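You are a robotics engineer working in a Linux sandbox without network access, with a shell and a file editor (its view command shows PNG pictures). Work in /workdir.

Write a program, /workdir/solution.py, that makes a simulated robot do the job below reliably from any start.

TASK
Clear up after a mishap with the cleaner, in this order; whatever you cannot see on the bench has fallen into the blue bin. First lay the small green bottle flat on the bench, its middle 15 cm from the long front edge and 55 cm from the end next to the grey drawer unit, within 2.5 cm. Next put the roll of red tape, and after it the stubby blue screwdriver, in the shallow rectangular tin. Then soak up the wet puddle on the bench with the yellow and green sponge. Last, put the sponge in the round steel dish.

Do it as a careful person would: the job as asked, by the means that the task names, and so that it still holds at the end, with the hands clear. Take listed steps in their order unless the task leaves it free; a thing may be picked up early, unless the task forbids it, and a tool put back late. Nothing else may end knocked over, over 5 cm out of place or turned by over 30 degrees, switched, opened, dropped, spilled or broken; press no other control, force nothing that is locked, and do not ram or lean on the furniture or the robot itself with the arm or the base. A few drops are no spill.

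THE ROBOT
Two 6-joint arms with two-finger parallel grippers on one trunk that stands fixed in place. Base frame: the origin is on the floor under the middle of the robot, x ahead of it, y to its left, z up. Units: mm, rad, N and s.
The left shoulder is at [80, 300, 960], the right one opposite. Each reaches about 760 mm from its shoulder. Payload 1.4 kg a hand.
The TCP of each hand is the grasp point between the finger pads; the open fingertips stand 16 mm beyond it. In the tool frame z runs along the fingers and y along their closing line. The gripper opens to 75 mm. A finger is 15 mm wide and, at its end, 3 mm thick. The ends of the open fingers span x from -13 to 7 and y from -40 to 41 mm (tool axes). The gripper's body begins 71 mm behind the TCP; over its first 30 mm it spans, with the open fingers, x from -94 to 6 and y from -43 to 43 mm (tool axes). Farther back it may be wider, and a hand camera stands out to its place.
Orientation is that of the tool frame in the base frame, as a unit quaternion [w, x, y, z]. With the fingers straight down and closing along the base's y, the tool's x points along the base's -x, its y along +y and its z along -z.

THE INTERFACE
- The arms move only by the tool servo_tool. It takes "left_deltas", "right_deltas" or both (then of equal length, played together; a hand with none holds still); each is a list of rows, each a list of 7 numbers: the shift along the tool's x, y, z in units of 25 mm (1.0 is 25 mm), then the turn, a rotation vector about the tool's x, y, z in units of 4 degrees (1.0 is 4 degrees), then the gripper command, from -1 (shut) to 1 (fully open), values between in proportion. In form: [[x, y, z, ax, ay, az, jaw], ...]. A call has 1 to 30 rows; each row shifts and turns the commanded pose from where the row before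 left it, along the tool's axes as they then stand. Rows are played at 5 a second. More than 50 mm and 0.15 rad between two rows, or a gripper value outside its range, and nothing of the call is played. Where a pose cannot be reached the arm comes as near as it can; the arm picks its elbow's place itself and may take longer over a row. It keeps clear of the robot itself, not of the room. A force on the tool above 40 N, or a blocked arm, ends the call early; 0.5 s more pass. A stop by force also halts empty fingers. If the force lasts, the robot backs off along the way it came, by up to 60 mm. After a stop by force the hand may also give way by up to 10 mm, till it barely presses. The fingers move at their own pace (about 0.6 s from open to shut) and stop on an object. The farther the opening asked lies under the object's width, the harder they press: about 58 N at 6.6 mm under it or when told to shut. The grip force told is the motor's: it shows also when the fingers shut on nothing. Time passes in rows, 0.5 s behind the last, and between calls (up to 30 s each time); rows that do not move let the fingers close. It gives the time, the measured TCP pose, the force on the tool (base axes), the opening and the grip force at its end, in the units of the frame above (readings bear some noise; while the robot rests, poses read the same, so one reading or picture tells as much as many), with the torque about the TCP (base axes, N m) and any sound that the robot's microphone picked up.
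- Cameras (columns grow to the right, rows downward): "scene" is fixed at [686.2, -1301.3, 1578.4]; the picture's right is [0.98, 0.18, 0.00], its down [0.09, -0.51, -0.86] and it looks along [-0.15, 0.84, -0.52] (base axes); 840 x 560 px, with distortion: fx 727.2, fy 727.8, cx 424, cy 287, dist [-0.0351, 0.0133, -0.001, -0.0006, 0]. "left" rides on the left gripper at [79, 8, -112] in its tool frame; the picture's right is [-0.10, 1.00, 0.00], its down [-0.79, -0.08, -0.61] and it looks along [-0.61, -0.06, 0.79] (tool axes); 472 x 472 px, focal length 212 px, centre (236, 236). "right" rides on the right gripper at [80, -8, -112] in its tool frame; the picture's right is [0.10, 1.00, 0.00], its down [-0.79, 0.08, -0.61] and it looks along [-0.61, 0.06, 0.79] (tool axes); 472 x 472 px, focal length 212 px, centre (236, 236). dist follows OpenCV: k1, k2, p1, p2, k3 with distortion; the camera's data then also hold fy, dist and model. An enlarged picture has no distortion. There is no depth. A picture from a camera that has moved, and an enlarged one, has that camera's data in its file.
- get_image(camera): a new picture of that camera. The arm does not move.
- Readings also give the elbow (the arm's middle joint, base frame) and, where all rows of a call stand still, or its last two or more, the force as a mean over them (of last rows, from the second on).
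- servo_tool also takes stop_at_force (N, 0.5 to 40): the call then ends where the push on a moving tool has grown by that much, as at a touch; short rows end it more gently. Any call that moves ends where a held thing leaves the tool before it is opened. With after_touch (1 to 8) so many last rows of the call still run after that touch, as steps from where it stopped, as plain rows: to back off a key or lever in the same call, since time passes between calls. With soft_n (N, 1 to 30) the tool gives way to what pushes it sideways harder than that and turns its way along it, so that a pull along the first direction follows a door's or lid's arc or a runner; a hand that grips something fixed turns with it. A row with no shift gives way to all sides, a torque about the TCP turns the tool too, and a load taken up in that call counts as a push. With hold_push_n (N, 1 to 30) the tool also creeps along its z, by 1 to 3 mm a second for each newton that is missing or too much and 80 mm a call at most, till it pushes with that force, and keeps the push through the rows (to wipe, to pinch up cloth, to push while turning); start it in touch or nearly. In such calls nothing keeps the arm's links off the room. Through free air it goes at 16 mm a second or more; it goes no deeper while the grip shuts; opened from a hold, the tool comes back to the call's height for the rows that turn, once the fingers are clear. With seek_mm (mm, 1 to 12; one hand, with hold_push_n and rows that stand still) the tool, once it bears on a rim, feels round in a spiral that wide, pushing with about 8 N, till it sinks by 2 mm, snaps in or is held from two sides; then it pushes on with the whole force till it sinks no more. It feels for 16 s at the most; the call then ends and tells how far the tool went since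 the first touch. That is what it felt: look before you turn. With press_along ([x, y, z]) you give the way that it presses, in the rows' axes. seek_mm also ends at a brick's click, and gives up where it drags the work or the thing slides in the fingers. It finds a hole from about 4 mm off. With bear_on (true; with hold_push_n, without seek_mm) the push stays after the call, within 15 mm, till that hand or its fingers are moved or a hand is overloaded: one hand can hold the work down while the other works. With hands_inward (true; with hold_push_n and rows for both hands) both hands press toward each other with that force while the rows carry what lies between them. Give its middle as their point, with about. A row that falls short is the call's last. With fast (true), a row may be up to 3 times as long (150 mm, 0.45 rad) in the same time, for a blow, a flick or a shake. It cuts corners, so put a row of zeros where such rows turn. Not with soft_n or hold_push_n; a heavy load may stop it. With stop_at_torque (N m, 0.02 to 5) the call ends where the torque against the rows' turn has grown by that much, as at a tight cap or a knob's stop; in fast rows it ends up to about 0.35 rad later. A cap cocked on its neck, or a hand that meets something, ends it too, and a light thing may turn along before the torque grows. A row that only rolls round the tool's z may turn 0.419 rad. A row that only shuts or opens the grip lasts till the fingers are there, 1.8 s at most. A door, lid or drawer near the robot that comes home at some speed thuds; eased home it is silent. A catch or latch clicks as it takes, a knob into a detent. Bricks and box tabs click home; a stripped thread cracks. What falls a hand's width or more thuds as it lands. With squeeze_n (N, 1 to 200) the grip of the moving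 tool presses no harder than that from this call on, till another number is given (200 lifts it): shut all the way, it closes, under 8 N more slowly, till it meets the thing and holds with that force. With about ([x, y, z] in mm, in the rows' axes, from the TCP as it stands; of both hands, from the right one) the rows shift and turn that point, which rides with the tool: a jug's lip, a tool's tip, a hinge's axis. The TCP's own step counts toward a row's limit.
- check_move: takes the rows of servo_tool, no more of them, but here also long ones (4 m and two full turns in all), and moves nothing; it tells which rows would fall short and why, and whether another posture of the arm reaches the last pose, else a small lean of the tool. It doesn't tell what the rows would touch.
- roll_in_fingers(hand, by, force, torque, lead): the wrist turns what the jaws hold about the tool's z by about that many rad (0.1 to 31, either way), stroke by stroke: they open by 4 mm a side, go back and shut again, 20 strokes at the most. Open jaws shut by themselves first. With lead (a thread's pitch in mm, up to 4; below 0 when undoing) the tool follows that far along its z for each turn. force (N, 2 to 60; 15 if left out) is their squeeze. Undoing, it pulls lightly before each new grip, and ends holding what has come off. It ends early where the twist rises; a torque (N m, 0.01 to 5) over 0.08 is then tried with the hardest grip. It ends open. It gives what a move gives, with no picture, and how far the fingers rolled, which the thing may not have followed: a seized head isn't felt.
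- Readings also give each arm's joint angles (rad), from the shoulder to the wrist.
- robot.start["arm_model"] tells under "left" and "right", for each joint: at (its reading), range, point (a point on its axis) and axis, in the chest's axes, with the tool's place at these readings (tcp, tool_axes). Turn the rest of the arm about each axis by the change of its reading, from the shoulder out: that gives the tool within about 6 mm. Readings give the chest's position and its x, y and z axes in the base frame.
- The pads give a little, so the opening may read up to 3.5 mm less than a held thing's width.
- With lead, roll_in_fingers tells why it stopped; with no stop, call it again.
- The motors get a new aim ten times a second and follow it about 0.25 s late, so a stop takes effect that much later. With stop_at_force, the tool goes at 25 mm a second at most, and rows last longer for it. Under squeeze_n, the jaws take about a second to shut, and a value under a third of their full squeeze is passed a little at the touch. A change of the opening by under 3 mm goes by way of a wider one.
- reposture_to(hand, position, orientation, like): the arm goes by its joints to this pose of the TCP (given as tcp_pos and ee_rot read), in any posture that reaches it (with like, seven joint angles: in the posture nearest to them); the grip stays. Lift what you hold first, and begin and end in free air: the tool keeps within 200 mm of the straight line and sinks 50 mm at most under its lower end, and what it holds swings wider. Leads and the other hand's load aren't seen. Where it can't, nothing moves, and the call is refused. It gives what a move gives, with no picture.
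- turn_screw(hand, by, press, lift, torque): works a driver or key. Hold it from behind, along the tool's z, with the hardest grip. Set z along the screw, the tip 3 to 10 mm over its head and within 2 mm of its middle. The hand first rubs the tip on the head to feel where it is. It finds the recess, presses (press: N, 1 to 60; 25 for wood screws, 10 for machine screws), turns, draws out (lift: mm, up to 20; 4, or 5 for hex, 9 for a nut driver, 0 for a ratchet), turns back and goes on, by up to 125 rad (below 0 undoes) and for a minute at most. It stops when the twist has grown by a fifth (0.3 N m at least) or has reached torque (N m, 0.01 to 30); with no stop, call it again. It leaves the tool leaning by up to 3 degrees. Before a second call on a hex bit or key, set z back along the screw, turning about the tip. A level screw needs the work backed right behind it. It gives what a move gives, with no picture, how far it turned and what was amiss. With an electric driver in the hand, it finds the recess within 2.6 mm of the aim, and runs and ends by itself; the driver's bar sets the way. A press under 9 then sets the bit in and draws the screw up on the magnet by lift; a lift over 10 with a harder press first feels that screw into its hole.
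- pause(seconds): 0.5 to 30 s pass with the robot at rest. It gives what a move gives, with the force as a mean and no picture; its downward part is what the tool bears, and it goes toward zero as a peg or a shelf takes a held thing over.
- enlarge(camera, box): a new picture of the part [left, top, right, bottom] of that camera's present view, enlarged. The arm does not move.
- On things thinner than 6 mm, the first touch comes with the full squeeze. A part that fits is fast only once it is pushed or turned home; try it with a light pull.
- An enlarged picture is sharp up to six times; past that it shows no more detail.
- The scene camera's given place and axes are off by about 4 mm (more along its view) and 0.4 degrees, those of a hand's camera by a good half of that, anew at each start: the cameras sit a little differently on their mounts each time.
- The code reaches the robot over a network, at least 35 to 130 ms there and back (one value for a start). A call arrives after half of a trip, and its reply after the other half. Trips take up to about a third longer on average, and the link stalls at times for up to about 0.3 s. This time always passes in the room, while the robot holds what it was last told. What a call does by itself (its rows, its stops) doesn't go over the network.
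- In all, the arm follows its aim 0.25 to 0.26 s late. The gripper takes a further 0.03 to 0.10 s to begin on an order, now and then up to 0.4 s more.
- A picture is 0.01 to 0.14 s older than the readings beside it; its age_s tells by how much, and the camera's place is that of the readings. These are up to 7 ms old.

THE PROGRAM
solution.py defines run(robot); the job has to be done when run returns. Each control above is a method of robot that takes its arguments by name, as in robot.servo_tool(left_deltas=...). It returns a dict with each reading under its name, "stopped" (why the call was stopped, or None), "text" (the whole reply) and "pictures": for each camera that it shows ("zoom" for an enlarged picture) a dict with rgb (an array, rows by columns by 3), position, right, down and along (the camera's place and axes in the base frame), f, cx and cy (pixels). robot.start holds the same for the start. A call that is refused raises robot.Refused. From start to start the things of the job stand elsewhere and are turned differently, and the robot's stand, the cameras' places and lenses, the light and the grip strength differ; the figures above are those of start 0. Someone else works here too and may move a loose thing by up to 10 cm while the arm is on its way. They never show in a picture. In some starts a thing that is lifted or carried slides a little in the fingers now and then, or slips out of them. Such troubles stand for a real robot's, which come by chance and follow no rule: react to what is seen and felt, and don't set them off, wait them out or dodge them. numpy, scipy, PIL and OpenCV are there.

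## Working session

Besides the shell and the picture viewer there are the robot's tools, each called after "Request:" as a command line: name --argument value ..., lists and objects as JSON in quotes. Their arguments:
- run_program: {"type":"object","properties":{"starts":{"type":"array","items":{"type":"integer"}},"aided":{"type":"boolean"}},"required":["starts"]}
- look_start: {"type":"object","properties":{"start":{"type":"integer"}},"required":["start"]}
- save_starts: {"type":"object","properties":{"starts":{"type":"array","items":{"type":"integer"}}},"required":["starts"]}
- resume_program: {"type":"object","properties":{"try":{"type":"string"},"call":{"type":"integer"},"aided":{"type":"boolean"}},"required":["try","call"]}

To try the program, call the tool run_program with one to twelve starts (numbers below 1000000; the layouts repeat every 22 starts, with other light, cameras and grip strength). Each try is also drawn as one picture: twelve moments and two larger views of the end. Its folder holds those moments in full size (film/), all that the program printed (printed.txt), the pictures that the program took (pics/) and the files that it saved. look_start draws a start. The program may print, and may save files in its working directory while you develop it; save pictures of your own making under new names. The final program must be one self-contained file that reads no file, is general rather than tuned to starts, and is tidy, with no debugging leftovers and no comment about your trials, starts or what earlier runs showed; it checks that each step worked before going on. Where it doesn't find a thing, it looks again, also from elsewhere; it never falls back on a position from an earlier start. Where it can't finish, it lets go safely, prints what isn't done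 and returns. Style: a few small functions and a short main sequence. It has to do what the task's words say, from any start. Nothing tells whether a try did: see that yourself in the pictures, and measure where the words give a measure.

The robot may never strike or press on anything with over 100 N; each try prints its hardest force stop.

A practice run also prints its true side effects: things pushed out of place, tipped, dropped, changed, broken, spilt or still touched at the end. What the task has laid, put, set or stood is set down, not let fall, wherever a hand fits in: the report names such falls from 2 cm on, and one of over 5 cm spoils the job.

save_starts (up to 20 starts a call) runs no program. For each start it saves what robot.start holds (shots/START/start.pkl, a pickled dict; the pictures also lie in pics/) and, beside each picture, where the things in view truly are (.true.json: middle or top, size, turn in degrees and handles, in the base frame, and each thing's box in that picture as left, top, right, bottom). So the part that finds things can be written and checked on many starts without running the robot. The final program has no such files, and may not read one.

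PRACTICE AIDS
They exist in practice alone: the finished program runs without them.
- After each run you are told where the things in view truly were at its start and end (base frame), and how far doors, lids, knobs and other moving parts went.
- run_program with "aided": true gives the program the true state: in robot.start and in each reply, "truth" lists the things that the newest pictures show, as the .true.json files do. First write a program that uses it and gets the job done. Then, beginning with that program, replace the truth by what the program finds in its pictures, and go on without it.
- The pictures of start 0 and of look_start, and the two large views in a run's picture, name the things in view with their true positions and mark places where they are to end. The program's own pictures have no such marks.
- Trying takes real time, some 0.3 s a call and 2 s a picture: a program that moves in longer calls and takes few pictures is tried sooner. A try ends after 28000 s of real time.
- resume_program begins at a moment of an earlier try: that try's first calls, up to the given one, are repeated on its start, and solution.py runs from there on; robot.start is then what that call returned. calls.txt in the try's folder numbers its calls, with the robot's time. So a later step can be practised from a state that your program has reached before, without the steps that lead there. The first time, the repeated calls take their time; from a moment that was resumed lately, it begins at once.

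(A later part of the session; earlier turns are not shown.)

```bash
cd /workdir; mkdir -p v; cat > mont.py <<'E'
import pickle,cv2,numpy as np,sys
def mont(ims,cols,path,scale=1):
    h=max(i.shape[0] for i in ims);w=max(i.shape[1] for i in ims)
    rows=(len(ims)+cols-1)//cols
    M=np.zeros((rows*h,cols*w,3),np.uint8)
    for k,i in enumerate(ims):
        M[k//cols*h:k//cols*h+i.shape[0],k%cols*w:k%cols*w+i.shape[1]]=i
    if scale!=1: M=cv2.resize(M,None,fx=scale,fy=scale,interpolation=cv2.INTER_AREA if scale<1 else cv2.INTER_CUBIC)
    cv2.imwrite(path,M[:,:,::-1])
if __name__=='__main__':
  for g in range(0,22,4):
    ims=[]
    for s in range(g,min(g+4,22)):
        d=pickle.load(open(f'shots/{s}/start.pkl','rb'))
        im=d['pictures']['scene']['rgb'].copy()
        cv2.putText(im,str(s),(10,30),0,1,(255,255,0),2)
        ims.append(im)
    mont(ims,2,f'v/scene{g}.png')
E
python3 mont.py
python3 - <<'E'
import json,pickle
for s in range(22):
    th={}
    for c in ['scene','left','right']:
        for t in json.load(open(f'shots/{s}/pics/000_{c}.true.json'))['things']:
            th[(t['name'],tuple(t.get('centre',t.get('top'))))]=t
    d=pickle.load(open(f'shots/{s}/start.pkl','rb'))
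    print('---',s,d['pictures']['scene']['position'],d['pictures']['scene']['f'],d['left_tcp_pos'],d['right_tcp_pos'],d['chest position'])
    for (n,c),t in sorted(th.items()):
        print('  ',n,c,t.get('size'),t.get('yaw'),t.get('tilt'),t.get('foot_top_z'),t.get('handles',''),t.get('corners',''))
E
```

```text
--- 0 [  686.2 -1301.3  1578.4] 727.2 [396.6, 300.2, 885.7] [397.4, -300.6, 884.8] [-0.1, 0.0, 960.0]
   bottle cap (521.0, -179.0, 786.0) [26.0, 26.0, 16.0] -166.0 90 [769.0, 803.0]  
   choke core (756.0, -347.0, 778.0) [39.0, 22.0, 51.0] -125.0 90 [767.0, 789.0]  
   cleaner bottle (534.0, -229.0, 786.0) [44.0, 44.0, 113.0] -166.0 90 [757.0, 815.0]  
   cleaner tin (603.0, -484.0, 776.0) [125.0, 92.0, 32.0] -100.0 0 [760.0, 792.0]  
   copper coil (752.0, -360.0, 778.0) [24.0, 36.0, 51.0] -125.0 90 [760.0, 796.0]  
   copper coil (766.0, -339.0, 778.0) [24.0, 36.0, 51.0] -125.0 90 [760.0, 796.0]  
   core offcut (564.0, -90.0, 767.0) [40.0, 32.0, 6.0] 109.0 0 [764.0, 770.0]  
   core offcut (624.0, -96.0, 767.0) [40.0, 32.0, 6.0] -71.0 0 [764.0, 770.0]  
   core offcut (625.0, -261.0, 767.0) [40.0, 32.0, 6.0] 8.0 0 [764.0, 770.0]  
   dust brush (750.0, 230.0, 768.0) [220.0, 51.0, 17.0] -86.0 0 [760.0, 777.0] [[745.0, 294.0, 768.0]] 
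   insulating tape (591.0, -168.0, 773.0) [62.0, 62.0, 19.0] -90.0 0 [764.0, 783.0]  
   screw dish (616.0, 317.0, 781.0) [150.0, 146.0, 42.0] -5.0 0 [760.0, 802.0]  
   sponge (658.0, 113.0, 776.0) None None None None  [[691.0, 70.0, 763.0], [685.0, 160.0, 763.0], [625.0, 156.0, 763.0], [631.0, 66.0, 777.0]]
   steel bin (570.0, -180.0, 802.0) [240.0, 200.0, 85.0] -90.0 0 [760.0, 845.0]  
   stubby screwdriver (510.0, -140.0, 780.0) [95.0, 36.0, 33.0] -90.0 0 [764.0, 797.0] [[510.0, -114.0, 780.0]] 
   wide bench top (650.0, -120.0, 760.0) [1240.0, 380.0] -90.0 None None  
--- 1 [ 947.6  717.8 1304.3] 611.6 [399.0, 297.3, 884.9] [398.9, -301.0, 884.5] [-0.1, 0.0, 960.0]
   bottle cap (471.0, -179.0, 786.0) [26.0, 26.0, 16.0] -166.0 90 [769.0, 803.0]  
   choke core (706.0, -347.0, 778.0) [39.0, 22.0, 51.0] -125.0 90 [767.0, 789.0]  
   cleaner bottle (484.0, -229.0, 786.0) [44.0, 44.0, 113.0] -166.0 90 [757.0, 815.0]  
   cleaner tin (510.0, -471.0, 776.0) [125.0, 92.0, 32.0] 146.0 0 [760.0, 792.0]  
   copper coil (702.0, -360.0, 778.0) [24.0, 36.0, 51.0] -125.0 90 [760.0, 796.0]  
   copper coil (715.0, -429.0, 778.0) [24.0, 36.0, 51.0] -70.0 90 [760.0, 796.0]  
   copper coil (716.0, -339.0, 778.0) [24.0, 36.0, 51.0] -125.0 90 [760.0, 796.0]  
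   core offcut (514.0, -90.0, 767.0) [40.0, 32.0, 6.0] 109.0 0 [764.0, 770.0]  
   core offcut (575.0, -261.0, 767.0) [40.0, 32.0, 6.0] 8.0 0 [764.0, 770.0]  
   dust brush (700.0, 230.0, 768.0) [220.0, 51.0, 17.0] -86.0 0 [760.0, 777.0] [[695.0, 294.0, 768.0]] 
   insulating tape (541.0, -168.0, 773.0) [62.0, 62.0, 19.0] -90.0 0 [764.0, 783.0]  
   screw dish (478.0, 295.0, 781.0) [150.0, 146.0, 42.0] 92.0 0 [760.0, 802.0]  
   sponge (619.0, 39.0, 776.0) None None None None  [[665.0, 66.0, 763.0], [576.0, 71.0, 789.0], [573.0, 12.0, 763.0], [662.0, 7.0, 763.0]]
   steel bin (520.0, -180.0, 802.0) [240.0, 200.0, 85.0] -90.0 0 [760.0, 845.0]  
   steel yoke (731.0, -365.0, 778.0) [39.0, 22.0, 11.0] -125.0 90 [767.0, 789.0]  
   stubby screwdriver (460.0, -140.0, 780.0) [95.0, 36.0, 33.0] -90.0 0 [764.0, 797.0] [[460.0, -114.0, 780.0]] 
--- 2 [ 793.5  830.3 1370.2] 573.8 [398.2, 299.0, 886.2] [399.6, -301.1, 885.2] [-0.1, 0.2, 960.1]
   bottle cap (471.0, -129.0, 786.0) [26.0, 26.0, 16.0] -166.0 90 [769.0, 803.0]  
   choke core (706.0, -297.0, 778.0) [39.0, 22.0, 51.0] -125.0 90 [767.0, 789.0]  
   cleaner bottle (484.0, -179.0, 786.0) [44.0, 44.0, 113.0] -166.0 90 [757.0, 815.0]  
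   cleaner tin (528.0, -404.0, 776.0) [125.0, 92.0, 32.0] -110.0 0 [760.0, 792.0]  
   copper coil (702.0, -310.0, 778.0) [24.0, 36.0, 51.0] -125.0 90 [760.0, 796.0]  
   copper coil (715.0, -379.0, 778.0) [24.0, 36.0, 51.0] -70.0 90 [760.0, 796.0]  
   copper coil (716.0, -289.0, 778.0) [24.0, 36.0, 51.0] -125.0 90 [760.0, 796.0]  
   core offcut (514.0, -40.0, 767.0) [40.0, 32.0, 6.0] 109.0 0 [764.0, 770.0]  
   core offcut (574.0, -46.0, 767.0) [40.0, 32.0, 6.0] -71.0 0 [764.0, 770.0]  
   core offcut (575.0, -211.0, 767.0) [40.0, 32.0, 6.0] 8.0 0 [764.0, 770.0]  
   dust brush (700.0, 280.0, 768.0) [220.0, 51.0, 17.0] -86.0 0 [760.0, 777.0] [[695.0, 344.0, 768.0]] 
   insulating tape (541.0, -118.0, 773.0) [62.0, 62.0, 19.0] -90.0 0 [764.0, 783.0]  
   screw dish (451.0, 340.0, 781.0) [150.0, 146.0, 42.0] 15.0 0 [760.0, 802.0]  
   sponge (630.0, 97.0, 776.0) None None None None  [[683.0, 89.0, 763.0], [617.0, 149.0, 777.0], [577.0, 105.0, 763.0], [643.0, 45.0, 763.0]]
   steel bin (520.0, -130.0, 802.0) [240.0, 200.0, 85.0] -90.0 0 [760.0, 845.0]  
   stubby screwdriver (460.0, -90.0, 780.0) [95.0, 36.0, 33.0] -90.0 0 [764.0, 797.0] [[460.0, -64.0, 780.0]] 
--- 3 [ 850.9  787.3 1411. ] 567.7 [394.0, 297.9, 891.6] [399.0, -302.9, 884.5] [0.1, -0.0, 960.0]
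   bottle cap (471.0, -179.0, 786.0) [26.0, 26.0, 16.0] -166.0 90 [769.0, 803.0]  
   choke core (706.0, -347.0, 778.0) [39.0, 22.0, 51.0] -125.0 90 [767.0, 789.0]  
   cleaner bottle (484.0, -229.0, 786.0) [44.0, 44.0, 113.0] -166.0 90 [757.0, 815.0]  
   cleaner tin (551.0, -479.0, 776.0) [125.0, 92.0, 32.0] -127.0 0 [760.0, 792.0]  
   copper coil (702.0, -360.0, 778.0) [24.0, 36.0, 51.0] -125.0 90 [760.0, 796.0]  
   copper coil (715.0, -429.0, 778.0) [24.0, 36.0, 51.0] -70.0 90 [760.0, 796.0]  
   copper coil (716.0, -339.0, 778.0) [24.0, 36.0, 51.0] -125.0 90 [760.0, 796.0]  
   core offcut (514.0, -90.0, 767.0) [40.0, 32.0, 6.0] 109.0 0 [764.0, 770.0]  
   core offcut (575.0, -261.0, 767.0) [40.0, 32.0, 6.0] 8.0 0 [764.0, 770.0]  
   dust brush (700.0, 230.0, 768.0) [220.0, 51.0, 17.0] -86.0 0 [760.0, 777.0] [[695.0, 294.0, 768.0]] 
   insulating tape (541.0, -168.0, 773.0) [62.0, 62.0, 19.0] -90.0 0 [764.0, 783.0]  
   screw dish (488.0, 329.0, 781.0) [150.0, 146.0, 42.0] 11.0 0 [760.0, 802.0]  
   sponge (650.0, 59.0, 776.0) None None None None  [[698.0, 84.0, 763.0], [609.0, 93.0, 777.0], [602.0, 34.0, 763.0], [692.0, 25.0, 763.0]]
   steel bin (520.0, -180.0, 802.0) [240.0, 200.0, 85.0] -90.0 0 [760.0, 845.0]  
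   steel yoke (731.0, -365.0, 778.0) [39.0, 22.0, 11.0] -125.0 90 [767.0, 789.0]  
   stubby screwdriver (460.0, -140.0, 780.0) [95.0, 36.0, 33.0] -90.0 0 [764.0, 797.0] [[460.0, -114.0, 780.0]] 
--- 4 [ 282.6  -32.8 1991.8] 711.2 [398.1, 299.4, 884.6] [395.2, -297.1, 884.1] [-0.0, -0.0, 960.1]
   bottle cap (421.0, -129.0, 786.0) [26.0, 26.0, 16.0] -166.0 90 [769.0, 803.0]  
   choke core (656.0, -297.0, 778.0) [39.0, 22.0, 51.0] -125.0 90 [767.0, 789.0]  
   cleaner bottle (434.0, -179.0, 786.0) [44.0, 44.0, 113.0] -166.0 90 [757.0, 815.0]  
   cleaner tin (526.0, -332.0, 776.0) [125.0, 92.0, 32.0] -82.0 0 [760.0, 792.0]  
   copper coil (652.0, -310.0, 778.0) [24.0, 36.0, 51.0] -125.0 90 [760.0, 796.0]  
   copper coil (665.0, -379.0, 778.0) [24.0, 36.0, 51.0] -70.0 90 [760.0, 796.0]  
   copper coil (666.0, -289.0, 778.0) [24.0, 36.0, 51.0] -125.0 90 [760.0, 796.0]  
   core offcut (464.0, -40.0, 767.0) [40.0, 32.0, 6.0] 109.0 0 [764.0, 770.0]  
   core offcut (525.0, -211.0, 767.0) [40.0, 32.0, 6.0] 8.0 0 [764.0, 770.0]  
   dust brush (650.0, 280.0, 768.0) [220.0, 51.0, 17.0] -86.0 0 [760.0, 777.0] [[645.0, 344.0, 768.0]] 
   insulating tape (491.0, -118.0, 773.0) [62.0, 62.0, 19.0] -90.0 0 [764.0, 783.0]  
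   screw dish (397.0, 353.0, 781.0) [150.0, 146.0, 42.0] 17.0 0 [760.0, 802.0]  
   sponge (591.0, 75.0, 776.0) None None None None  [[641.0, 55.0, 763.0], [629.0, 114.0, 763.0], [541.0, 95.0, 789.0], [553.0, 36.0, 763.0]]
   steel bin (470.0, -130.0, 802.0) [240.0, 200.0, 85.0] -90.0 0 [760.0, 845.0]  
   stubby screwdriver (410.0, -90.0, 780.0) [95.0, 36.0, 33.0] -90.0 0 [764.0, 797.0] [[410.0, -64.0, 780.0]] 
   wide bench top (550.0, -70.0, 760.0) [1240.0, 380.0] -90.0 None None  
--- 5 [ 868.8 -910.9 1355.8] 524.0 [398.2, 298.0, 885.2] [397.3, -297.1, 883.7] [0.0, -0.1, 960.1]
   bottle cap (471.0, -179.0, 786.0) [26.0, 26.0, 16.0] -166.0 90 [769.0, 803.0]  
   choke core (706.0, -347.0, 778.0) [39.0, 22.0, 51.0] -125.0 90 [767.0, 789.0]  
   cleaner bottle (484.0, -229.0, 786.0) [44.0, 44.0, 113.0] -166.0 90 [757.0, 815.0]  
   cleaner tin (465.0, -489.0, 776.0) [125.0, 92.0, 32.0] -113.0 0 [760.0, 792.0]  
   copper coil (702.0, -360.0, 778.0) [24.0, 36.0, 51.0] -125.0 90 [760.0, 796.0]  
   copper coil (716.0, -339.0, 778.0) [24.0, 36.0, 51.0] -125.0 90 [760.0, 796.0]  
   core offcut (514.0, -90.0, 767.0) [40.0, 32.0, 6.0] 109.0 0 [764.0, 770.0]  
   core offcut (574.0, -96.0, 767.0) [40.0, 32.0, 6.0] -71.0 0 [764.0, 770.0]  
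   core offcut (575.0, -261.0, 767.0) [40.0, 32.0, 6.0] 8.0 0 [764.0, 770.0]  
   dust brush (700.0, 230.0, 768.0) [220.0, 51.0, 17.0] -86.0 0 [760.0, 777.0] [[695.0, 294.0, 768.0]] 
   insulating tape (541.0, -168.0, 773.0) [62.0, 62.0, 19.0] -90.0 0 [764.0, 783.0]  
   scrap scale tare button (704.0, 410.0, 779.0) None None None None [[704.0, 410.0, 781.0]] 
   screw dish (492.0, 338.0, 781.0) [150.0, 146.0, 42.0] 87.0 0 [760.0, 802.0]  
   sponge (570.0, 119.0, 776.0) None None None None  [[599.0, 74.0, 777.0], [601.0, 163.0, 789.0], [541.0, 164.0, 763.0], [539.0, 75.0, 763.0]]
   steel bin (520.0, -180.0, 802.0) [240.0, 200.0, 85.0] -90.0 0 [760.0, 845.0]  
   stubby screwdriver (460.0, -140.0, 780.0) [95.0, 36.0, 33.0] -90.0 0 [764.0, 797.0] [[460.0, -114.0, 780.0]] 
--- 6 [ 802.1 -843.  1291.5] 510.8 [396.9, 301.9, 885.5] [397.0, -302.3, 884.3] [-0.0, 0.0, 960.1]
   bottle cap (471.0, -129.0, 786.0) [26.0, 26.0, 16.0] -166.0 90 [769.0, 803.0]  
   choke core (706.0, -297.0, 778.0) [39.0, 22.0, 51.0] -125.0 90 [767.0, 789.0]  
   cleaner bottle (484.0, -179.0, 786.0) [44.0, 44.0, 113.0] -166.0 90 [757.0, 815.0]  
   cleaner tin (473.0, -377.0, 776.0) [125.0, 92.0, 32.0] 173.0 0 [760.0, 792.0]  
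   copper coil (702.0, -310.0, 778.0) [24.0, 36.0, 51.0] -125.0 90 [760.0, 796.0]  
   copper coil (715.0, -379.0, 778.0) [24.0, 36.0, 51.0] -70.0 90 [760.0, 796.0]  
   copper coil (716.0, -289.0, 778.0) [24.0, 36.0, 51.0] -125.0 90 [760.0, 796.0]  
   core offcut (514.0, -40.0, 767.0) [40.0, 32.0, 6.0] 109.0 0 [764.0, 770.0]  
   core offcut (574.0, -46.0, 767.0) [40.0, 32.0, 6.0] -71.0 0 [764.0, 770.0]  
   core offcut (575.0, -211.0, 767.0) [40.0, 32.0, 6.0] 8.0 0 [764.0, 770.0]  
   dust brush (700.0, 280.0, 768.0) [220.0, 51.0, 17.0] -86.0 0 [760.0, 777.0] [[695.0, 344.0, 768.0]] 
   insulating tape (541.0, -118.0, 773.0) [62.0, 62.0, 19.0] -90.0 0 [764.0, 783.0]  
   screw dish (528.0, 433.0, 781.0) [150.0, 146.0, 42.0] 171.0 0 [760.0, 802.0]  
   sponge (644.0, 67.0, 776.0) None None None None  [[694.0, 87.0, 763.0], [606.0, 105.0, 763.0], [594.0, 47.0, 763.0], [682.0, 28.0, 777.0]]
   steel bin (520.0, -130.0, 802.0) [240.0, 200.0, 85.0] -90.0 0 [760.0, 845.0]  
   stubby screwdriver (460.0, -90.0, 780.0) [95.0, 36.0, 33.0] -90.0 0 [764.0, 797.0] [[460.0, -64.0, 780.0]] 
--- 7 [ 789.7 -903.1 1260.3] 499.5 [397.7, 302.8, 885.7] [397.8, -297.4, 884.6] [-0.1, -0.1, 960.2]
   bottle cap (521.0, -179.0, 786.0) [26.0, 26.0, 16.0] -166.0 90 [769.0, 803.0]  
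   choke core (756.0, -347.0, 778.0) [39.0, 22.0, 51.0] -125.0 90 [767.0, 789.0]  
   cleaner bottle (534.0, -229.0, 786.0) [44.0, 44.0, 113.0] -166.0 90 [757.0, 815.0]  
   cleaner tin (499.0, -388.0, 776.0) [125.0, 92.0, 32.0] 41.0 0 [760.0, 792.0]  
   copper coil (752.0, -360.0, 778.0) [24.0, 36.0, 51.0] -125.0 90 [760.0, 796.0]  
   copper coil (766.0, -339.0, 778.0) [24.0, 36.0, 51.0] -125.0 90 [760.0, 796.0]  
   core offcut (564.0, -90.0, 767.0) [40.0, 32.0, 6.0] 109.0 0 [764.0, 770.0]  
   core offcut (624.0, -96.0, 767.0) [40.0, 32.0, 6.0] -71.0 0 [764.0, 770.0]  
   core offcut (625.0, -261.0, 767.0) [40.0, 32.0, 6.0] 8.0 0 [764.0, 770.0]  
   dust brush (750.0, 230.0, 768.0) [220.0, 51.0, 17.0] -86.0 0 [760.0, 777.0] [[745.0, 294.0, 768.0]] 
   insulating tape (591.0, -168.0, 773.0) [62.0, 62.0, 19.0] -90.0 0 [764.0, 783.0]  
   screw dish (619.0, 375.0, 781.0) [150.0, 146.0, 42.0] 97.0 0 [760.0, 802.0]  
   sponge (688.0, 18.0, 776.0) None None None None  [[742.0, 20.0, 777.0], [665.0, 67.0, 789.0], [634.0, 16.0, 777.0], [711.0, -31.0, 763.0]]
   steel bin (570.0, -180.0, 802.0) [240.0, 200.0, 85.0] -90.0 0 [760.0, 845.0]  
   steel yoke (781.0, -365.0, 778.0) [39.0, 22.0, 11.0] -125.0 90 [767.0, 789.0]  
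   stubby screwdriver (510.0, -140.0, 780.0) [95.0, 36.0, 33.0] -90.0 0 [764.0, 797.0] [[510.0, -114.0, 780.0]] 
--- 8 [  955.9 -1220.2  1428.6] 727.2 [397.2, 301.9, 885.0] [398.8, -297.2, 884.2] [0.1, -0.0, 960.0]
   bottle cap (471.0, -179.0, 786.0) [26.0, 26.0, 16.0] -166.0 90 [769.0, 803.0]  
   choke core (706.0, -347.0, 778.0) [39.0, 22.0, 51.0] -125.0 90 [767.0, 789.0]  
   cleaner bottle (484.0, -229.0, 786.0) [44.0, 44.0, 113.0] -166.0 90 [757.0, 815.0]  
   cleaner tin (439.0, -474.0, 776.0) [125.0, 92.0, 32.0] 167.0 0 [760.0, 792.0]  
   copper coil (702.0, -360.0, 778.0) [24.0, 36.0, 51.0] -125.0 90 [760.0, 796.0]  
   copper coil (716.0, -339.0, 778.0) [24.0, 36.0, 51.0] -125.0 90 [760.0, 796.0]  
   core offcut (514.0, -90.0, 767.0) [40.0, 32.0, 6.0] 109.0 0 [764.0, 770.0]  
   core offcut (574.0, -96.0, 767.0) [40.0, 32.0, 6.0] -71.0 0 [764.0, 770.0]  
   core offcut (575.0, -261.0, 767.0) [40.0, 32.0, 6.0] 8.0 0 [764.0, 770.0]  
   dust brush (700.0, 230.0, 768.0) [220.0, 51.0, 17.0] -86.0 0 [760.0, 777.0] [[695.0, 294.0, 768.0]] 
   insulating tape (541.0, -168.0, 773.0) [62.0, 62.0, 19.0] -90.0 0 [764.0, 783.0]  
   scrap scale tare button (704.0, 410.0, 779.0) None None None None [[704.0, 410.0, 781.0]] 
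   screw dish (531.0, 366.0, 781.0) [150.0, 146.0, 42.0] -162.0 0 [760.0, 802.0]  
   sponge (613.0, 32.0, 776.0) None None None None  [[660.0, 59.0, 777.0], [570.0, 65.0, 789.0], [566.0, 5.0, 763.0], [656.0, -1.0, 763.0]]
   steel bin (520.0, -180.0, 802.0) [240.0, 200.0, 85.0] -90.0 0 [760.0, 845.0]  
   stubby screwdriver (460.0, -140.0, 780.0) [95.0, 36.0, 33.0] -90.0 0 [764.0, 797.0] [[460.0, -114.0, 780.0]] 
--- 9 [ 922.8  738.9 1366.4] 584.5 [399.4, 303.4, 885.7] [397.9, -303.2, 884.5] [0.1, -0.1, 959.9]
   bottle cap (421.0, -179.0, 786.0) [26.0, 26.0, 16.0] -166.0 90 [769.0, 803.0]  
   choke core (656.0, -347.0, 778.0) [39.0, 22.0, 51.0] -125.0 90 [767.0, 789.0]  
   cleaner bottle (434.0, -229.0, 786.0) [44.0, 44.0, 113.0] -166.0 90 [757.0, 815.0]  
   cleaner tin (480.0, -546.0, 776.0) [125.0, 92.0, 32.0] -68.0 0 [760.0, 792.0]  
   copper coil (652.0, -360.0, 778.0) [24.0, 36.0, 51.0] -125.0 90 [760.0, 796.0]  
   copper coil (666.0, -339.0, 778.0) [24.0, 36.0, 51.0] -125.0 90 [760.0, 796.0]  
   core offcut (464.0, -90.0, 767.0) [40.0, 32.0, 6.0] 109.0 0 [764.0, 770.0]  
   core offcut (524.0, -96.0, 767.0) [40.0, 32.0, 6.0] -71.0 0 [764.0, 770.0]  
   core offcut (525.0, -261.0, 767.0) [40.0, 32.0, 6.0] 8.0 0 [764.0, 770.0]  
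   dust brush (650.0, 230.0, 768.0) [220.0, 51.0, 17.0] -86.0 0 [760.0, 777.0] [[645.0, 294.0, 768.0]] 
   insulating tape (491.0, -168.0, 773.0) [62.0, 62.0, 19.0] -90.0 0 [764.0, 783.0]  
   screw dish (496.0, 314.0, 781.0) [150.0, 146.0, 42.0] -58.0 0 [760.0, 802.0]  
   sponge (596.0, 52.0, 776.0) None None None None  [[628.0, 9.0, 763.0], [624.0, 98.0, 763.0], [564.0, 95.0, 763.0], [568.0, 6.0, 789.0]]
< truncated lines 168-210 >
... 778.0) [24.0, 36.0, 51.0] -125.0 90 [760.0, 796.0]  
   copper coil (715.0, -429.0, 778.0) [24.0, 36.0, 51.0] -70.0 90 [760.0, 796.0]  
   copper coil (716.0, -339.0, 778.0) [24.0, 36.0, 51.0] -125.0 90 [760.0, 796.0]  
   core offcut (514.0, -90.0, 767.0) [40.0, 32.0, 6.0] 109.0 0 [764.0, 770.0]  
   core offcut (575.0, -261.0, 767.0) [40.0, 32.0, 6.0] 8.0 0 [764.0, 770.0]  
   dust brush (700.0, 230.0, 768.0) [220.0, 51.0, 17.0] -86.0 0 [760.0, 777.0] [[695.0, 294.0, 768.0]] 
   insulating tape (541.0, -168.0, 773.0) [62.0, 62.0, 19.0] -90.0 0 [764.0, 783.0]  
   screw dish (505.0, 322.0, 781.0) [150.0, 146.0, 42.0] -115.0 0 [760.0, 802.0]  
   sponge (629.0, 56.0, 776.0) None None None None  [[679.0, 76.0, 763.0], [592.0, 95.0, 763.0], [579.0, 36.0, 777.0], [666.0, 17.0, 789.0]]
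   steel bin (520.0, -180.0, 802.0) [240.0, 200.0, 85.0] -90.0 0 [760.0, 845.0]  
   steel yoke (731.0, -365.0, 778.0) [39.0, 22.0, 11.0] -125.0 90 [767.0, 789.0]  
   stubby screwdriver (460.0, -140.0, 780.0) [95.0, 36.0, 33.0] -90.0 0 [764.0, 797.0] [[460.0, -114.0, 780.0]] 
--- 13 [ 211.3 -172.4 2019.2] 719.6 [397.6, 299.0, 885.0] [394.2, -297.3, 884.0] [-0.0, 0.0, 959.9]
   bottle cap (421.0, -179.0, 786.0) [26.0, 26.0, 16.0] -166.0 90 [769.0, 803.0]  
   choke core (656.0, -347.0, 778.0) [39.0, 22.0, 51.0] -125.0 90 [767.0, 789.0]  
   cleaner bottle (434.0, -229.0, 786.0) [44.0, 44.0, 113.0] -166.0 90 [757.0, 815.0]  
   cleaner tin (423.0, -523.0, 776.0) [125.0, 92.0, 32.0] 92.0 0 [760.0, 792.0]  
   copper coil (652.0, -360.0, 778.0) [24.0, 36.0, 51.0] -125.0 90 [760.0, 796.0]  
   copper coil (666.0, -339.0, 778.0) [24.0, 36.0, 51.0] -125.0 90 [760.0, 796.0]  
   core offcut (464.0, -90.0, 767.0) [40.0, 32.0, 6.0] 109.0 0 [764.0, 770.0]  
   core offcut (524.0, -96.0, 767.0) [40.0, 32.0, 6.0] -71.0 0 [764.0, 770.0]  
   core offcut (525.0, -261.0, 767.0) [40.0, 32.0, 6.0] 8.0 0 [764.0, 770.0]  
   dust brush (650.0, 230.0, 768.0) [220.0, 51.0, 17.0] -86.0 0 [760.0, 777.0] [[645.0, 294.0, 768.0]] 
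   insulating tape (491.0, -168.0, 773.0) [62.0, 62.0, 19.0] -90.0 0 [764.0, 783.0]  
   screw dish (412.0, 316.0, 781.0) [150.0, 146.0, 42.0] 148.0 0 [760.0, 802.0]  
   sponge (584.0, 48.0, 776.0) None None None None  [[632.0, 24.0, 763.0], [588.0, 102.0, 763.0], [536.0, 72.0, 763.0], [580.0, -6.0, 789.0]]
   steel bin (470.0, -180.0, 802.0) [240.0, 200.0, 85.0] -90.0 0 [760.0, 845.0]  
   stubby screwdriver (410.0, -140.0, 780.0) [95.0, 36.0, 33.0] -90.0 0 [764.0, 797.0] [[410.0, -114.0, 780.0]] 
   wide bench top (550.0, -120.0, 760.0) [1240.0, 380.0] -90.0 None None  
--- 14 [ 979.1 -752.5 1328.9] 539.1 [399.2, 300.7, 886.4] [399.3, -300.2, 884.7] [0.1, -0.0, 959.9]
   bottle cap (521.0, -179.0, 786.0) [26.0, 26.0, 16.0] -166.0 90 [769.0, 803.0]  
   cleaner bottle (534.0, -229.0, 786.0) [44.0, 44.0, 113.0] -166.0 90 [757.0, 815.0]  
   cleaner tin (515.0, -372.0, 776.0) [125.0, 92.0, 32.0] 171.0 0 [760.0, 792.0]  
   copper coil (752.0, -360.0, 778.0) [24.0, 36.0, 51.0] -125.0 90 [760.0, 796.0]  
   copper coil (766.0, -339.0, 778.0) [24.0, 36.0, 51.0] -125.0 90 [760.0, 796.0]  
   core offcut (564.0, -90.0, 767.0) [40.0, 32.0, 6.0] 109.0 0 [764.0, 770.0]  
   core offcut (624.0, -96.0, 767.0) [40.0, 32.0, 6.0] -71.0 0 [764.0, 770.0]  
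   core offcut (625.0, -261.0, 767.0) [40.0, 32.0, 6.0] 8.0 0 [764.0, 770.0]  
   dust brush (750.0, 230.0, 768.0) [220.0, 51.0, 17.0] -86.0 0 [760.0, 777.0] [[745.0, 294.0, 768.0]] 
   insulating tape (591.0, -168.0, 773.0) [62.0, 62.0, 19.0] -90.0 0 [764.0, 783.0]  
   scrap scale tare button (754.0, 410.0, 779.0) None None None None [[754.0, 410.0, 781.0]] 
   screw dish (586.0, 382.0, 781.0) [150.0, 146.0, 42.0] 98.0 0 [760.0, 802.0]  
   sponge (642.0, 110.0, 776.0) None None None None  [[692.0, 91.0, 763.0], [679.0, 149.0, 763.0], [592.0, 130.0, 777.0], [605.0, 71.0, 763.0]]
   steel bin (570.0, -180.0, 802.0) [240.0, 200.0, 85.0] -90.0 0 [760.0, 845.0]  
   steel yoke (781.0, -365.0, 778.0) [39.0, 22.0, 11.0] -125.0 90 [767.0, 789.0]  
   stubby screwdriver (510.0, -140.0, 780.0) [95.0, 36.0, 33.0] -90.0 0 [764.0, 797.0] [[510.0, -114.0, 780.0]] 
--- 15 [ 720.1 -901.7 1302.7] 508.4 [397.1, 300.3, 885.6] [397.8, -297.6, 884.5] [0.1, -0.0, 960.1]
   bottle cap (471.0, -129.0, 786.0) [26.0, 26.0, 16.0] -166.0 90 [769.0, 803.0]  
   choke core (706.0, -297.0, 778.0) [39.0, 22.0, 51.0] -125.0 90 [767.0, 789.0]  
   cleaner bottle (484.0, -179.0, 786.0) [44.0, 44.0, 113.0] -166.0 90 [757.0, 815.0]  
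   cleaner tin (445.0, -399.0, 776.0) [125.0, 92.0, 32.0] -107.0 0 [760.0, 792.0]  
   copper coil (702.0, -310.0, 778.0) [24.0, 36.0, 51.0] -125.0 90 [760.0, 796.0]  
   copper coil (715.0, -379.0, 778.0) [24.0, 36.0, 51.0] -70.0 90 [760.0, 796.0]  
   copper coil (716.0, -289.0, 778.0) [24.0, 36.0, 51.0] -125.0 90 [760.0, 796.0]  
   core offcut (514.0, -40.0, 767.0) [40.0, 32.0, 6.0] 109.0 0 [764.0, 770.0]  
   core offcut (574.0, -46.0, 767.0) [40.0, 32.0, 6.0] -71.0 0 [764.0, 770.0]  
   core offcut (575.0, -211.0, 767.0) [40.0, 32.0, 6.0] 8.0 0 [764.0, 770.0]  
   dust brush (700.0, 280.0, 768.0) [220.0, 51.0, 17.0] -86.0 0 [760.0, 777.0] [[695.0, 344.0, 768.0]] 
   insulating tape (541.0, -118.0, 773.0) [62.0, 62.0, 19.0] -90.0 0 [764.0, 783.0]  
   screw dish (493.0, 322.0, 781.0) [150.0, 146.0, 42.0] -10.0 0 [760.0, 802.0]  
   sponge (626.0, 96.0, 776.0) None None None None  [[680.0, 96.0, 763.0], [605.0, 146.0, 763.0], [572.0, 96.0, 777.0], [647.0, 46.0, 789.0]]
   steel bin (520.0, -130.0, 802.0) [240.0, 200.0, 85.0] -90.0 0 [760.0, 845.0]  
   stubby screwdriver (460.0, -90.0, 780.0) [95.0, 36.0, 33.0] -90.0 0 [764.0, 797.0] [[460.0, -64.0, 780.0]] 
--- 16 [  827.4 -1035.5  1300.6] 496.5 [399.8, 297.3, 885.6] [397.4, -302.8, 884.6] [-0.0, -0.2, 960.0]
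   bottle cap (471.0, -229.0, 786.0) [26.0, 26.0, 16.0] -166.0 90 [769.0, 803.0]  
   choke core (706.0, -397.0, 778.0) [39.0, 22.0, 51.0] -125.0 90 [767.0, 789.0]  
   cleaner bottle (484.0, -279.0, 786.0) [44.0, 44.0, 113.0] -166.0 90 [757.0, 815.0]  
   cleaner tin (566.0, -542.0, 776.0) [125.0, 92.0, 32.0] 159.0 0 [760.0, 792.0]  
   copper coil (702.0, -410.0, 778.0) [24.0, 36.0, 51.0] -125.0 90 [760.0, 796.0]  
   copper coil (716.0, -389.0, 778.0) [24.0, 36.0, 51.0] -125.0 90 [760.0, 796.0]  
   core offcut (514.0, -140.0, 767.0) [40.0, 32.0, 6.0] 109.0 0 [764.0, 770.0]  
   core offcut (574.0, -146.0, 767.0) [40.0, 32.0, 6.0] -71.0 0 [764.0, 770.0]  
   core offcut (575.0, -311.0, 767.0) [40.0, 32.0, 6.0] 8.0 0 [764.0, 770.0]  
   dust brush (700.0, 180.0, 768.0) [220.0, 51.0, 17.0] -86.0 0 [760.0, 777.0] [[695.0, 244.0, 768.0]] 
   insulating tape (541.0, -218.0, 773.0) [62.0, 62.0, 19.0] -90.0 0 [764.0, 783.0]  
   pliers (754.0, -278.0, 768.0) [173.0, 40.0, 16.0] -15.0 1 [758.0, 777.0] [[717.0, -260.0, 767.0]] 
   screw dish (544.0, 269.0, 781.0) [150.0, 146.0, 42.0] -73.0 0 [760.0, 802.0]  
   sponge (643.0, -9.0, 776.0) None None None None  [[697.0, -5.0, 763.0], [619.0, 39.0, 763.0], [589.0, -13.0, 763.0], [667.0, -57.0, 777.0]]
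   steel bin (520.0, -230.0, 802.0) [240.0, 200.0, 85.0] -90.0 0 [760.0, 845.0]  
   stubby screwdriver (460.0, -190.0, 780.0) [95.0, 36.0, 33.0] -90.0 0 [764.0, 797.0] [[460.0, -164.0, 780.0]] 
--- 17 [ 708.9 -981.2 1388.2] 512.5 [396.4, 299.5, 887.2] [397.6, -299.4, 884.9] [0.1, 0.2, 960.0]
   bottle cap (471.0, -179.0, 786.0) [26.0, 26.0, 16.0] -166.0 90 [769.0, 803.0]  
   choke core (706.0, -347.0, 778.0) [39.0, 22.0, 51.0] -125.0 90 [767.0, 789.0]  
   cleaner bottle (484.0, -229.0, 786.0) [44.0, 44.0, 113.0] -166.0 90 [757.0, 815.0]  
   cleaner tin (439.0, -505.0, 776.0) [125.0, 92.0, 32.0] -131.0 0 [760.0, 792.0]  
   copper coil (702.0, -360.0, 778.0) [24.0, 36.0, 51.0] -125.0 90 [760.0, 796.0]  
   copper coil (716.0, -339.0, 778.0) [24.0, 36.0, 51.0] -125.0 90 [760.0, 796.0]  
   core offcut (514.0, -90.0, 767.0) [40.0, 32.0, 6.0] 109.0 0 [764.0, 770.0]  
   core offcut (574.0, -96.0, 767.0) [40.0, 32.0, 6.0] -71.0 0 [764.0, 770.0]  
   core offcut (575.0, -261.0, 767.0) [40.0, 32.0, 6.0] 8.0 0 [764.0, 770.0]  
   dust brush (700.0, 230.0, 768.0) [220.0, 51.0, 17.0] -86.0 0 [760.0, 777.0] [[695.0, 294.0, 768.0]] 
   insulating tape (541.0, -168.0, 773.0) [62.0, 62.0, 19.0] -90.0 0 [764.0, 783.0]  
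   screw dish (482.0, 284.0, 781.0) [150.0, 146.0, 42.0] 156.0 0 [760.0, 802.0]  
   sponge (564.0, 123.0, 776.0) None None None None  [[613.0, 101.0, 777.0], [603.0, 160.0, 763.0], [515.0, 145.0, 763.0], [525.0, 86.0, 763.0]]
   steel bin (520.0, -180.0, 802.0) [240.0, 200.0, 85.0] -90.0 0 [760.0, 845.0]  
   stubby screwdriver (460.0, -140.0, 780.0) [95.0, 36.0, 33.0] -90.0 0 [764.0, 797.0] [[460.0, -114.0, 780.0]] 
   wide bench top (600.0, -120.0, 760.0) [1240.0, 380.0] -90.0 None None  
--- 18 [  797.1 -1166.9  1463.4] 727.2 [396.9, 299.3, 885.3] [394.3, -299.3, 885.1] [-0.1, 0.1, 960.0]
   bottle cap (471.0, -129.0, 786.0) [26.0, 26.0, 16.0] -166.0 90 [769.0, 803.0]  
   choke core (706.0, -297.0, 778.0) [39.0, 22.0, 51.0] -125.0 90 [767.0, 789.0]  
   cleaner bottle (484.0, -179.0, 786.0) [44.0, 44.0, 113.0] -166.0 90 [757.0, 815.0]  
   cleaner tin (479.0, -340.0, 776.0) [125.0, 92.0, 32.0] -51.0 0 [760.0, 792.0]  
   copper coil (702.0, -310.0, 778.0) [24.0, 36.0, 51.0] -125.0 90 [760.0, 796.0]  
   copper coil (715.0, -379.0, 778.0) [24.0, 36.0, 51.0] -70.0 90 [760.0, 796.0]  
   copper coil (716.0, -289.0, 778.0) [24.0, 36.0, 51.0] -125.0 90 [760.0, 796.0]  
   core offcut (514.0, -40.0, 767.0) [40.0, 32.0, 6.0] 109.0 0 [764.0, 770.0]  
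   core offcut (574.0, -46.0, 767.0) [40.0, 32.0, 6.0] -71.0 0 [764.0, 770.0]  
   core offcut (575.0, -211.0, 767.0) [40.0, 32.0, 6.0] 8.0 0 [764.0, 770.0]  
   dust brush (700.0, 280.0, 768.0) [220.0, 51.0, 17.0] -86.0 0 [760.0, 777.0] [[695.0, 344.0, 768.0]] 
   insulating tape (541.0, -118.0, 773.0) [62.0, 62.0, 19.0] -90.0 0 [764.0, 783.0]  
   screw dish (530.0, 336.0, 781.0) [150.0, 146.0, 42.0] 68.0 0 [760.0, 802.0]  
   sponge (649.0, 76.0, 776.0) None None None None  [[703.0, 79.0, 777.0], [626.0, 125.0, 789.0], [595.0, 73.0, 763.0], [672.0, 27.0, 763.0]]
   steel bin (520.0, -130.0, 802.0) [240.0, 200.0, 85.0] -90.0 0 [760.0, 845.0]  
   stubby screwdriver (460.0, -90.0, 780.0) [95.0, 36.0, 33.0] -90.0 0 [764.0, 797.0] [[460.0, -64.0, 780.0]] 
--- 19 [ 914.1  777.9 1344.9] 596.9 [396.6, 303.1, 885.1] [397.1, -302.7, 884.2] [-0.2, 0.1, 960.0]
   bottle cap (421.0, -179.0, 786.0) [26.0, 26.0, 16.0] -166.0 90 [769.0, 803.0]  
   choke core (656.0, -347.0, 778.0) [39.0, 22.0, 51.0] -125.0 90 [767.0, 789.0]  
   cleaner bottle (434.0, -229.0, 786.0) [44.0, 44.0, 113.0] -166.0 90 [757.0, 815.0]  
   cleaner tin (485.0, -506.0, 776.0) [125.0, 92.0, 32.0] -132.0 0 [760.0, 792.0]  
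   copper coil (652.0, -360.0, 778.0) [24.0, 36.0, 51.0] -125.0 90 [760.0, 796.0]  
   copper coil (666.0, -339.0, 778.0) [24.0, 36.0, 51.0] -125.0 90 [760.0, 796.0]  
   core offcut (464.0, -90.0, 767.0) [40.0, 32.0, 6.0] 109.0 0 [764.0, 770.0]  
   core offcut (524.0, -96.0, 767.0) [40.0, 32.0, 6.0] -71.0 0 [764.0, 770.0]  
   core offcut (525.0, -261.0, 767.0) [40.0, 32.0, 6.0] 8.0 0 [764.0, 770.0]  
   dust brush (650.0, 230.0, 768.0) [220.0, 51.0, 17.0] -86.0 0 [760.0, 777.0] [[645.0, 294.0, 768.0]] 
   insulating tape (491.0, -168.0, 773.0) [62.0, 62.0, 19.0] -90.0 0 [764.0, 783.0]  
   screw dish (474.0, 340.0, 781.0) [150.0, 146.0, 42.0] 23.0 0 [760.0, 802.0]  
   sponge (592.0, 37.0, 776.0) None None None None  [[642.0, 18.0, 763.0], [629.0, 76.0, 763.0], [542.0, 57.0, 777.0], [555.0, -2.0, 763.0]]
   steel bin (470.0, -180.0, 802.0) [240.0, 200.0, 85.0] -90.0 0 [760.0, 845.0]  
   steel yoke (681.0, -365.0, 778.0) [39.0, 22.0, 11.0] -125.0 90 [767.0, 789.0]  
   stubby screwdriver (410.0, -140.0, 780.0) [95.0, 36.0, 33.0] -90.0 0 [764.0, 797.0] [[410.0, -114.0, 780.0]] 
--- 20 [ 868.3 -873.8 1294.3] 528.5 [400.2, 300.0, 886.9] [398.1, -299.9, 885.4] [-0.0, -0.2, 960.1]
   bottle cap (421.0, -129.0, 786.0) [26.0, 26.0, 16.0] -166.0 90 [769.0, 803.0]  
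   choke core (656.0, -297.0, 778.0) [39.0, 22.0, 51.0] -125.0 90 [767.0, 789.0]  
   cleaner bottle (434.0, -179.0, 786.0) [44.0, 44.0, 113.0] -166.0 90 [757.0, 815.0]  
   cleaner tin (408.0, -447.0, 776.0) [125.0, 92.0, 32.0] -29.0 0 [760.0, 792.0]  
   copper coil (652.0, -310.0, 778.0) [24.0, 36.0, 51.0] -125.0 90 [760.0, 796.0]  
   copper coil (665.0, -379.0, 778.0) [24.0, 36.0, 51.0] -70.0 90 [760.0, 796.0]  
   copper coil (666.0, -289.0, 778.0) [24.0, 36.0, 51.0] -125.0 90 [760.0, 796.0]  
   core offcut (464.0, -40.0, 767.0) [40.0, 32.0, 6.0] 109.0 0 [764.0, 770.0]  
   core offcut (525.0, -211.0, 767.0) [40.0, 32.0, 6.0] 8.0 0 [764.0, 770.0]  
   dust brush (650.0, 280.0, 768.0) [220.0, 51.0, 17.0] -86.0 0 [760.0, 777.0] [[645.0, 344.0, 768.0]] 
   insulating tape (491.0, -118.0, 773.0) [62.0, 62.0, 19.0] -90.0 0 [764.0, 783.0]  
   screw dish (517.0, 444.0, 781.0) [150.0, 146.0, 42.0] -7.0 0 [760.0, 802.0]  
   sponge (588.0, 97.0, 776.0) None None None None  [[642.0, 96.0, 789.0], [610.0, 146.0, 763.0], [534.0, 98.0, 763.0], [566.0, 48.0, 777.0]]
   steel bin (470.0, -130.0, 802.0) [240.0, 200.0, 85.0] -90.0 0 [760.0, 845.0]  
   stubby screwdriver (410.0, -90.0, 780.0) [95.0, 36.0, 33.0] -90.0 0 [764.0, 797.0] [[410.0, -64.0, 780.0]] 
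   wide bench top (550.0, -70.0, 760.0) [1240.0, 380.0] -90.0 None None  
--- 21 [ 905.4  732.9 1442.2] 541.4 [397.7, 300.7, 885.9] [398.2, -300.2, 885.1] [-0.1, -0.1, 960.1]
   bottle cap (471.0, -179.0, 786.0) [26.0, 26.0, 16.0] -166.0 90 [769.0, 803.0]  
   choke core (706.0, -347.0, 778.0) [39.0, 22.0, 51.0] -125.0 90 [767.0, 789.0]  
   cleaner bottle (484.0, -229.0, 786.0) [44.0, 44.0, 113.0] -166.0 90 [757.0, 815.0]  
   cleaner tin (440.0, -525.0, 776.0) [125.0, 92.0, 32.0] -25.0 0 [760.0, 792.0]  
   copper coil (702.0, -360.0, 778.0) [24.0, 36.0, 51.0] -125.0 90 [760.0, 796.0]  
   copper coil (715.0, -429.0, 778.0) [24.0, 36.0, 51.0] -70.0 90 [760.0, 796.0]  
   copper coil (716.0, -339.0, 778.0) [24.0, 36.0, 51.0] -125.0 90 [760.0, 796.0]  
   core offcut (514.0, -90.0, 767.0) [40.0, 32.0, 6.0] 109.0 0 [764.0, 770.0]  
   core offcut (575.0, -261.0, 767.0) [40.0, 32.0, 6.0] 8.0 0 [764.0, 770.0]  
   dust brush (700.0, 230.0, 768.0) [220.0, 51.0, 17.0] -86.0 0 [760.0, 777.0] [[695.0, 294.0, 768.0]] 
   insulating tape (541.0, -168.0, 773.0) [62.0, 62.0, 19.0] -90.0 0 [764.0, 783.0]  
   screw dish (533.0, 361.0, 781.0) [150.0, 146.0, 42.0] -170.0 0 [760.0, 802.0]  
   sponge (584.0, 115.0, 776.0) None None None None  [[636.0, 101.0, 763.0], [617.0, 158.0, 763.0], [532.0, 129.0, 777.0], [551.0, 72.0, 763.0]]
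   steel bin (520.0, -180.0, 802.0) [240.0, 200.0, 85.0] -90.0 0 [760.0, 845.0]  
   steel yoke (731.0, -365.0, 778.0) [39.0, 22.0, 11.0] -125.0 90 [767.0, 789.0]  
   stubby screwdriver (460.0, -140.0, 780.0) [95.0, 36.0, 33.0] -90.0 0 [764.0, 797.0] [[460.0, -114.0, 780.0]] 
```

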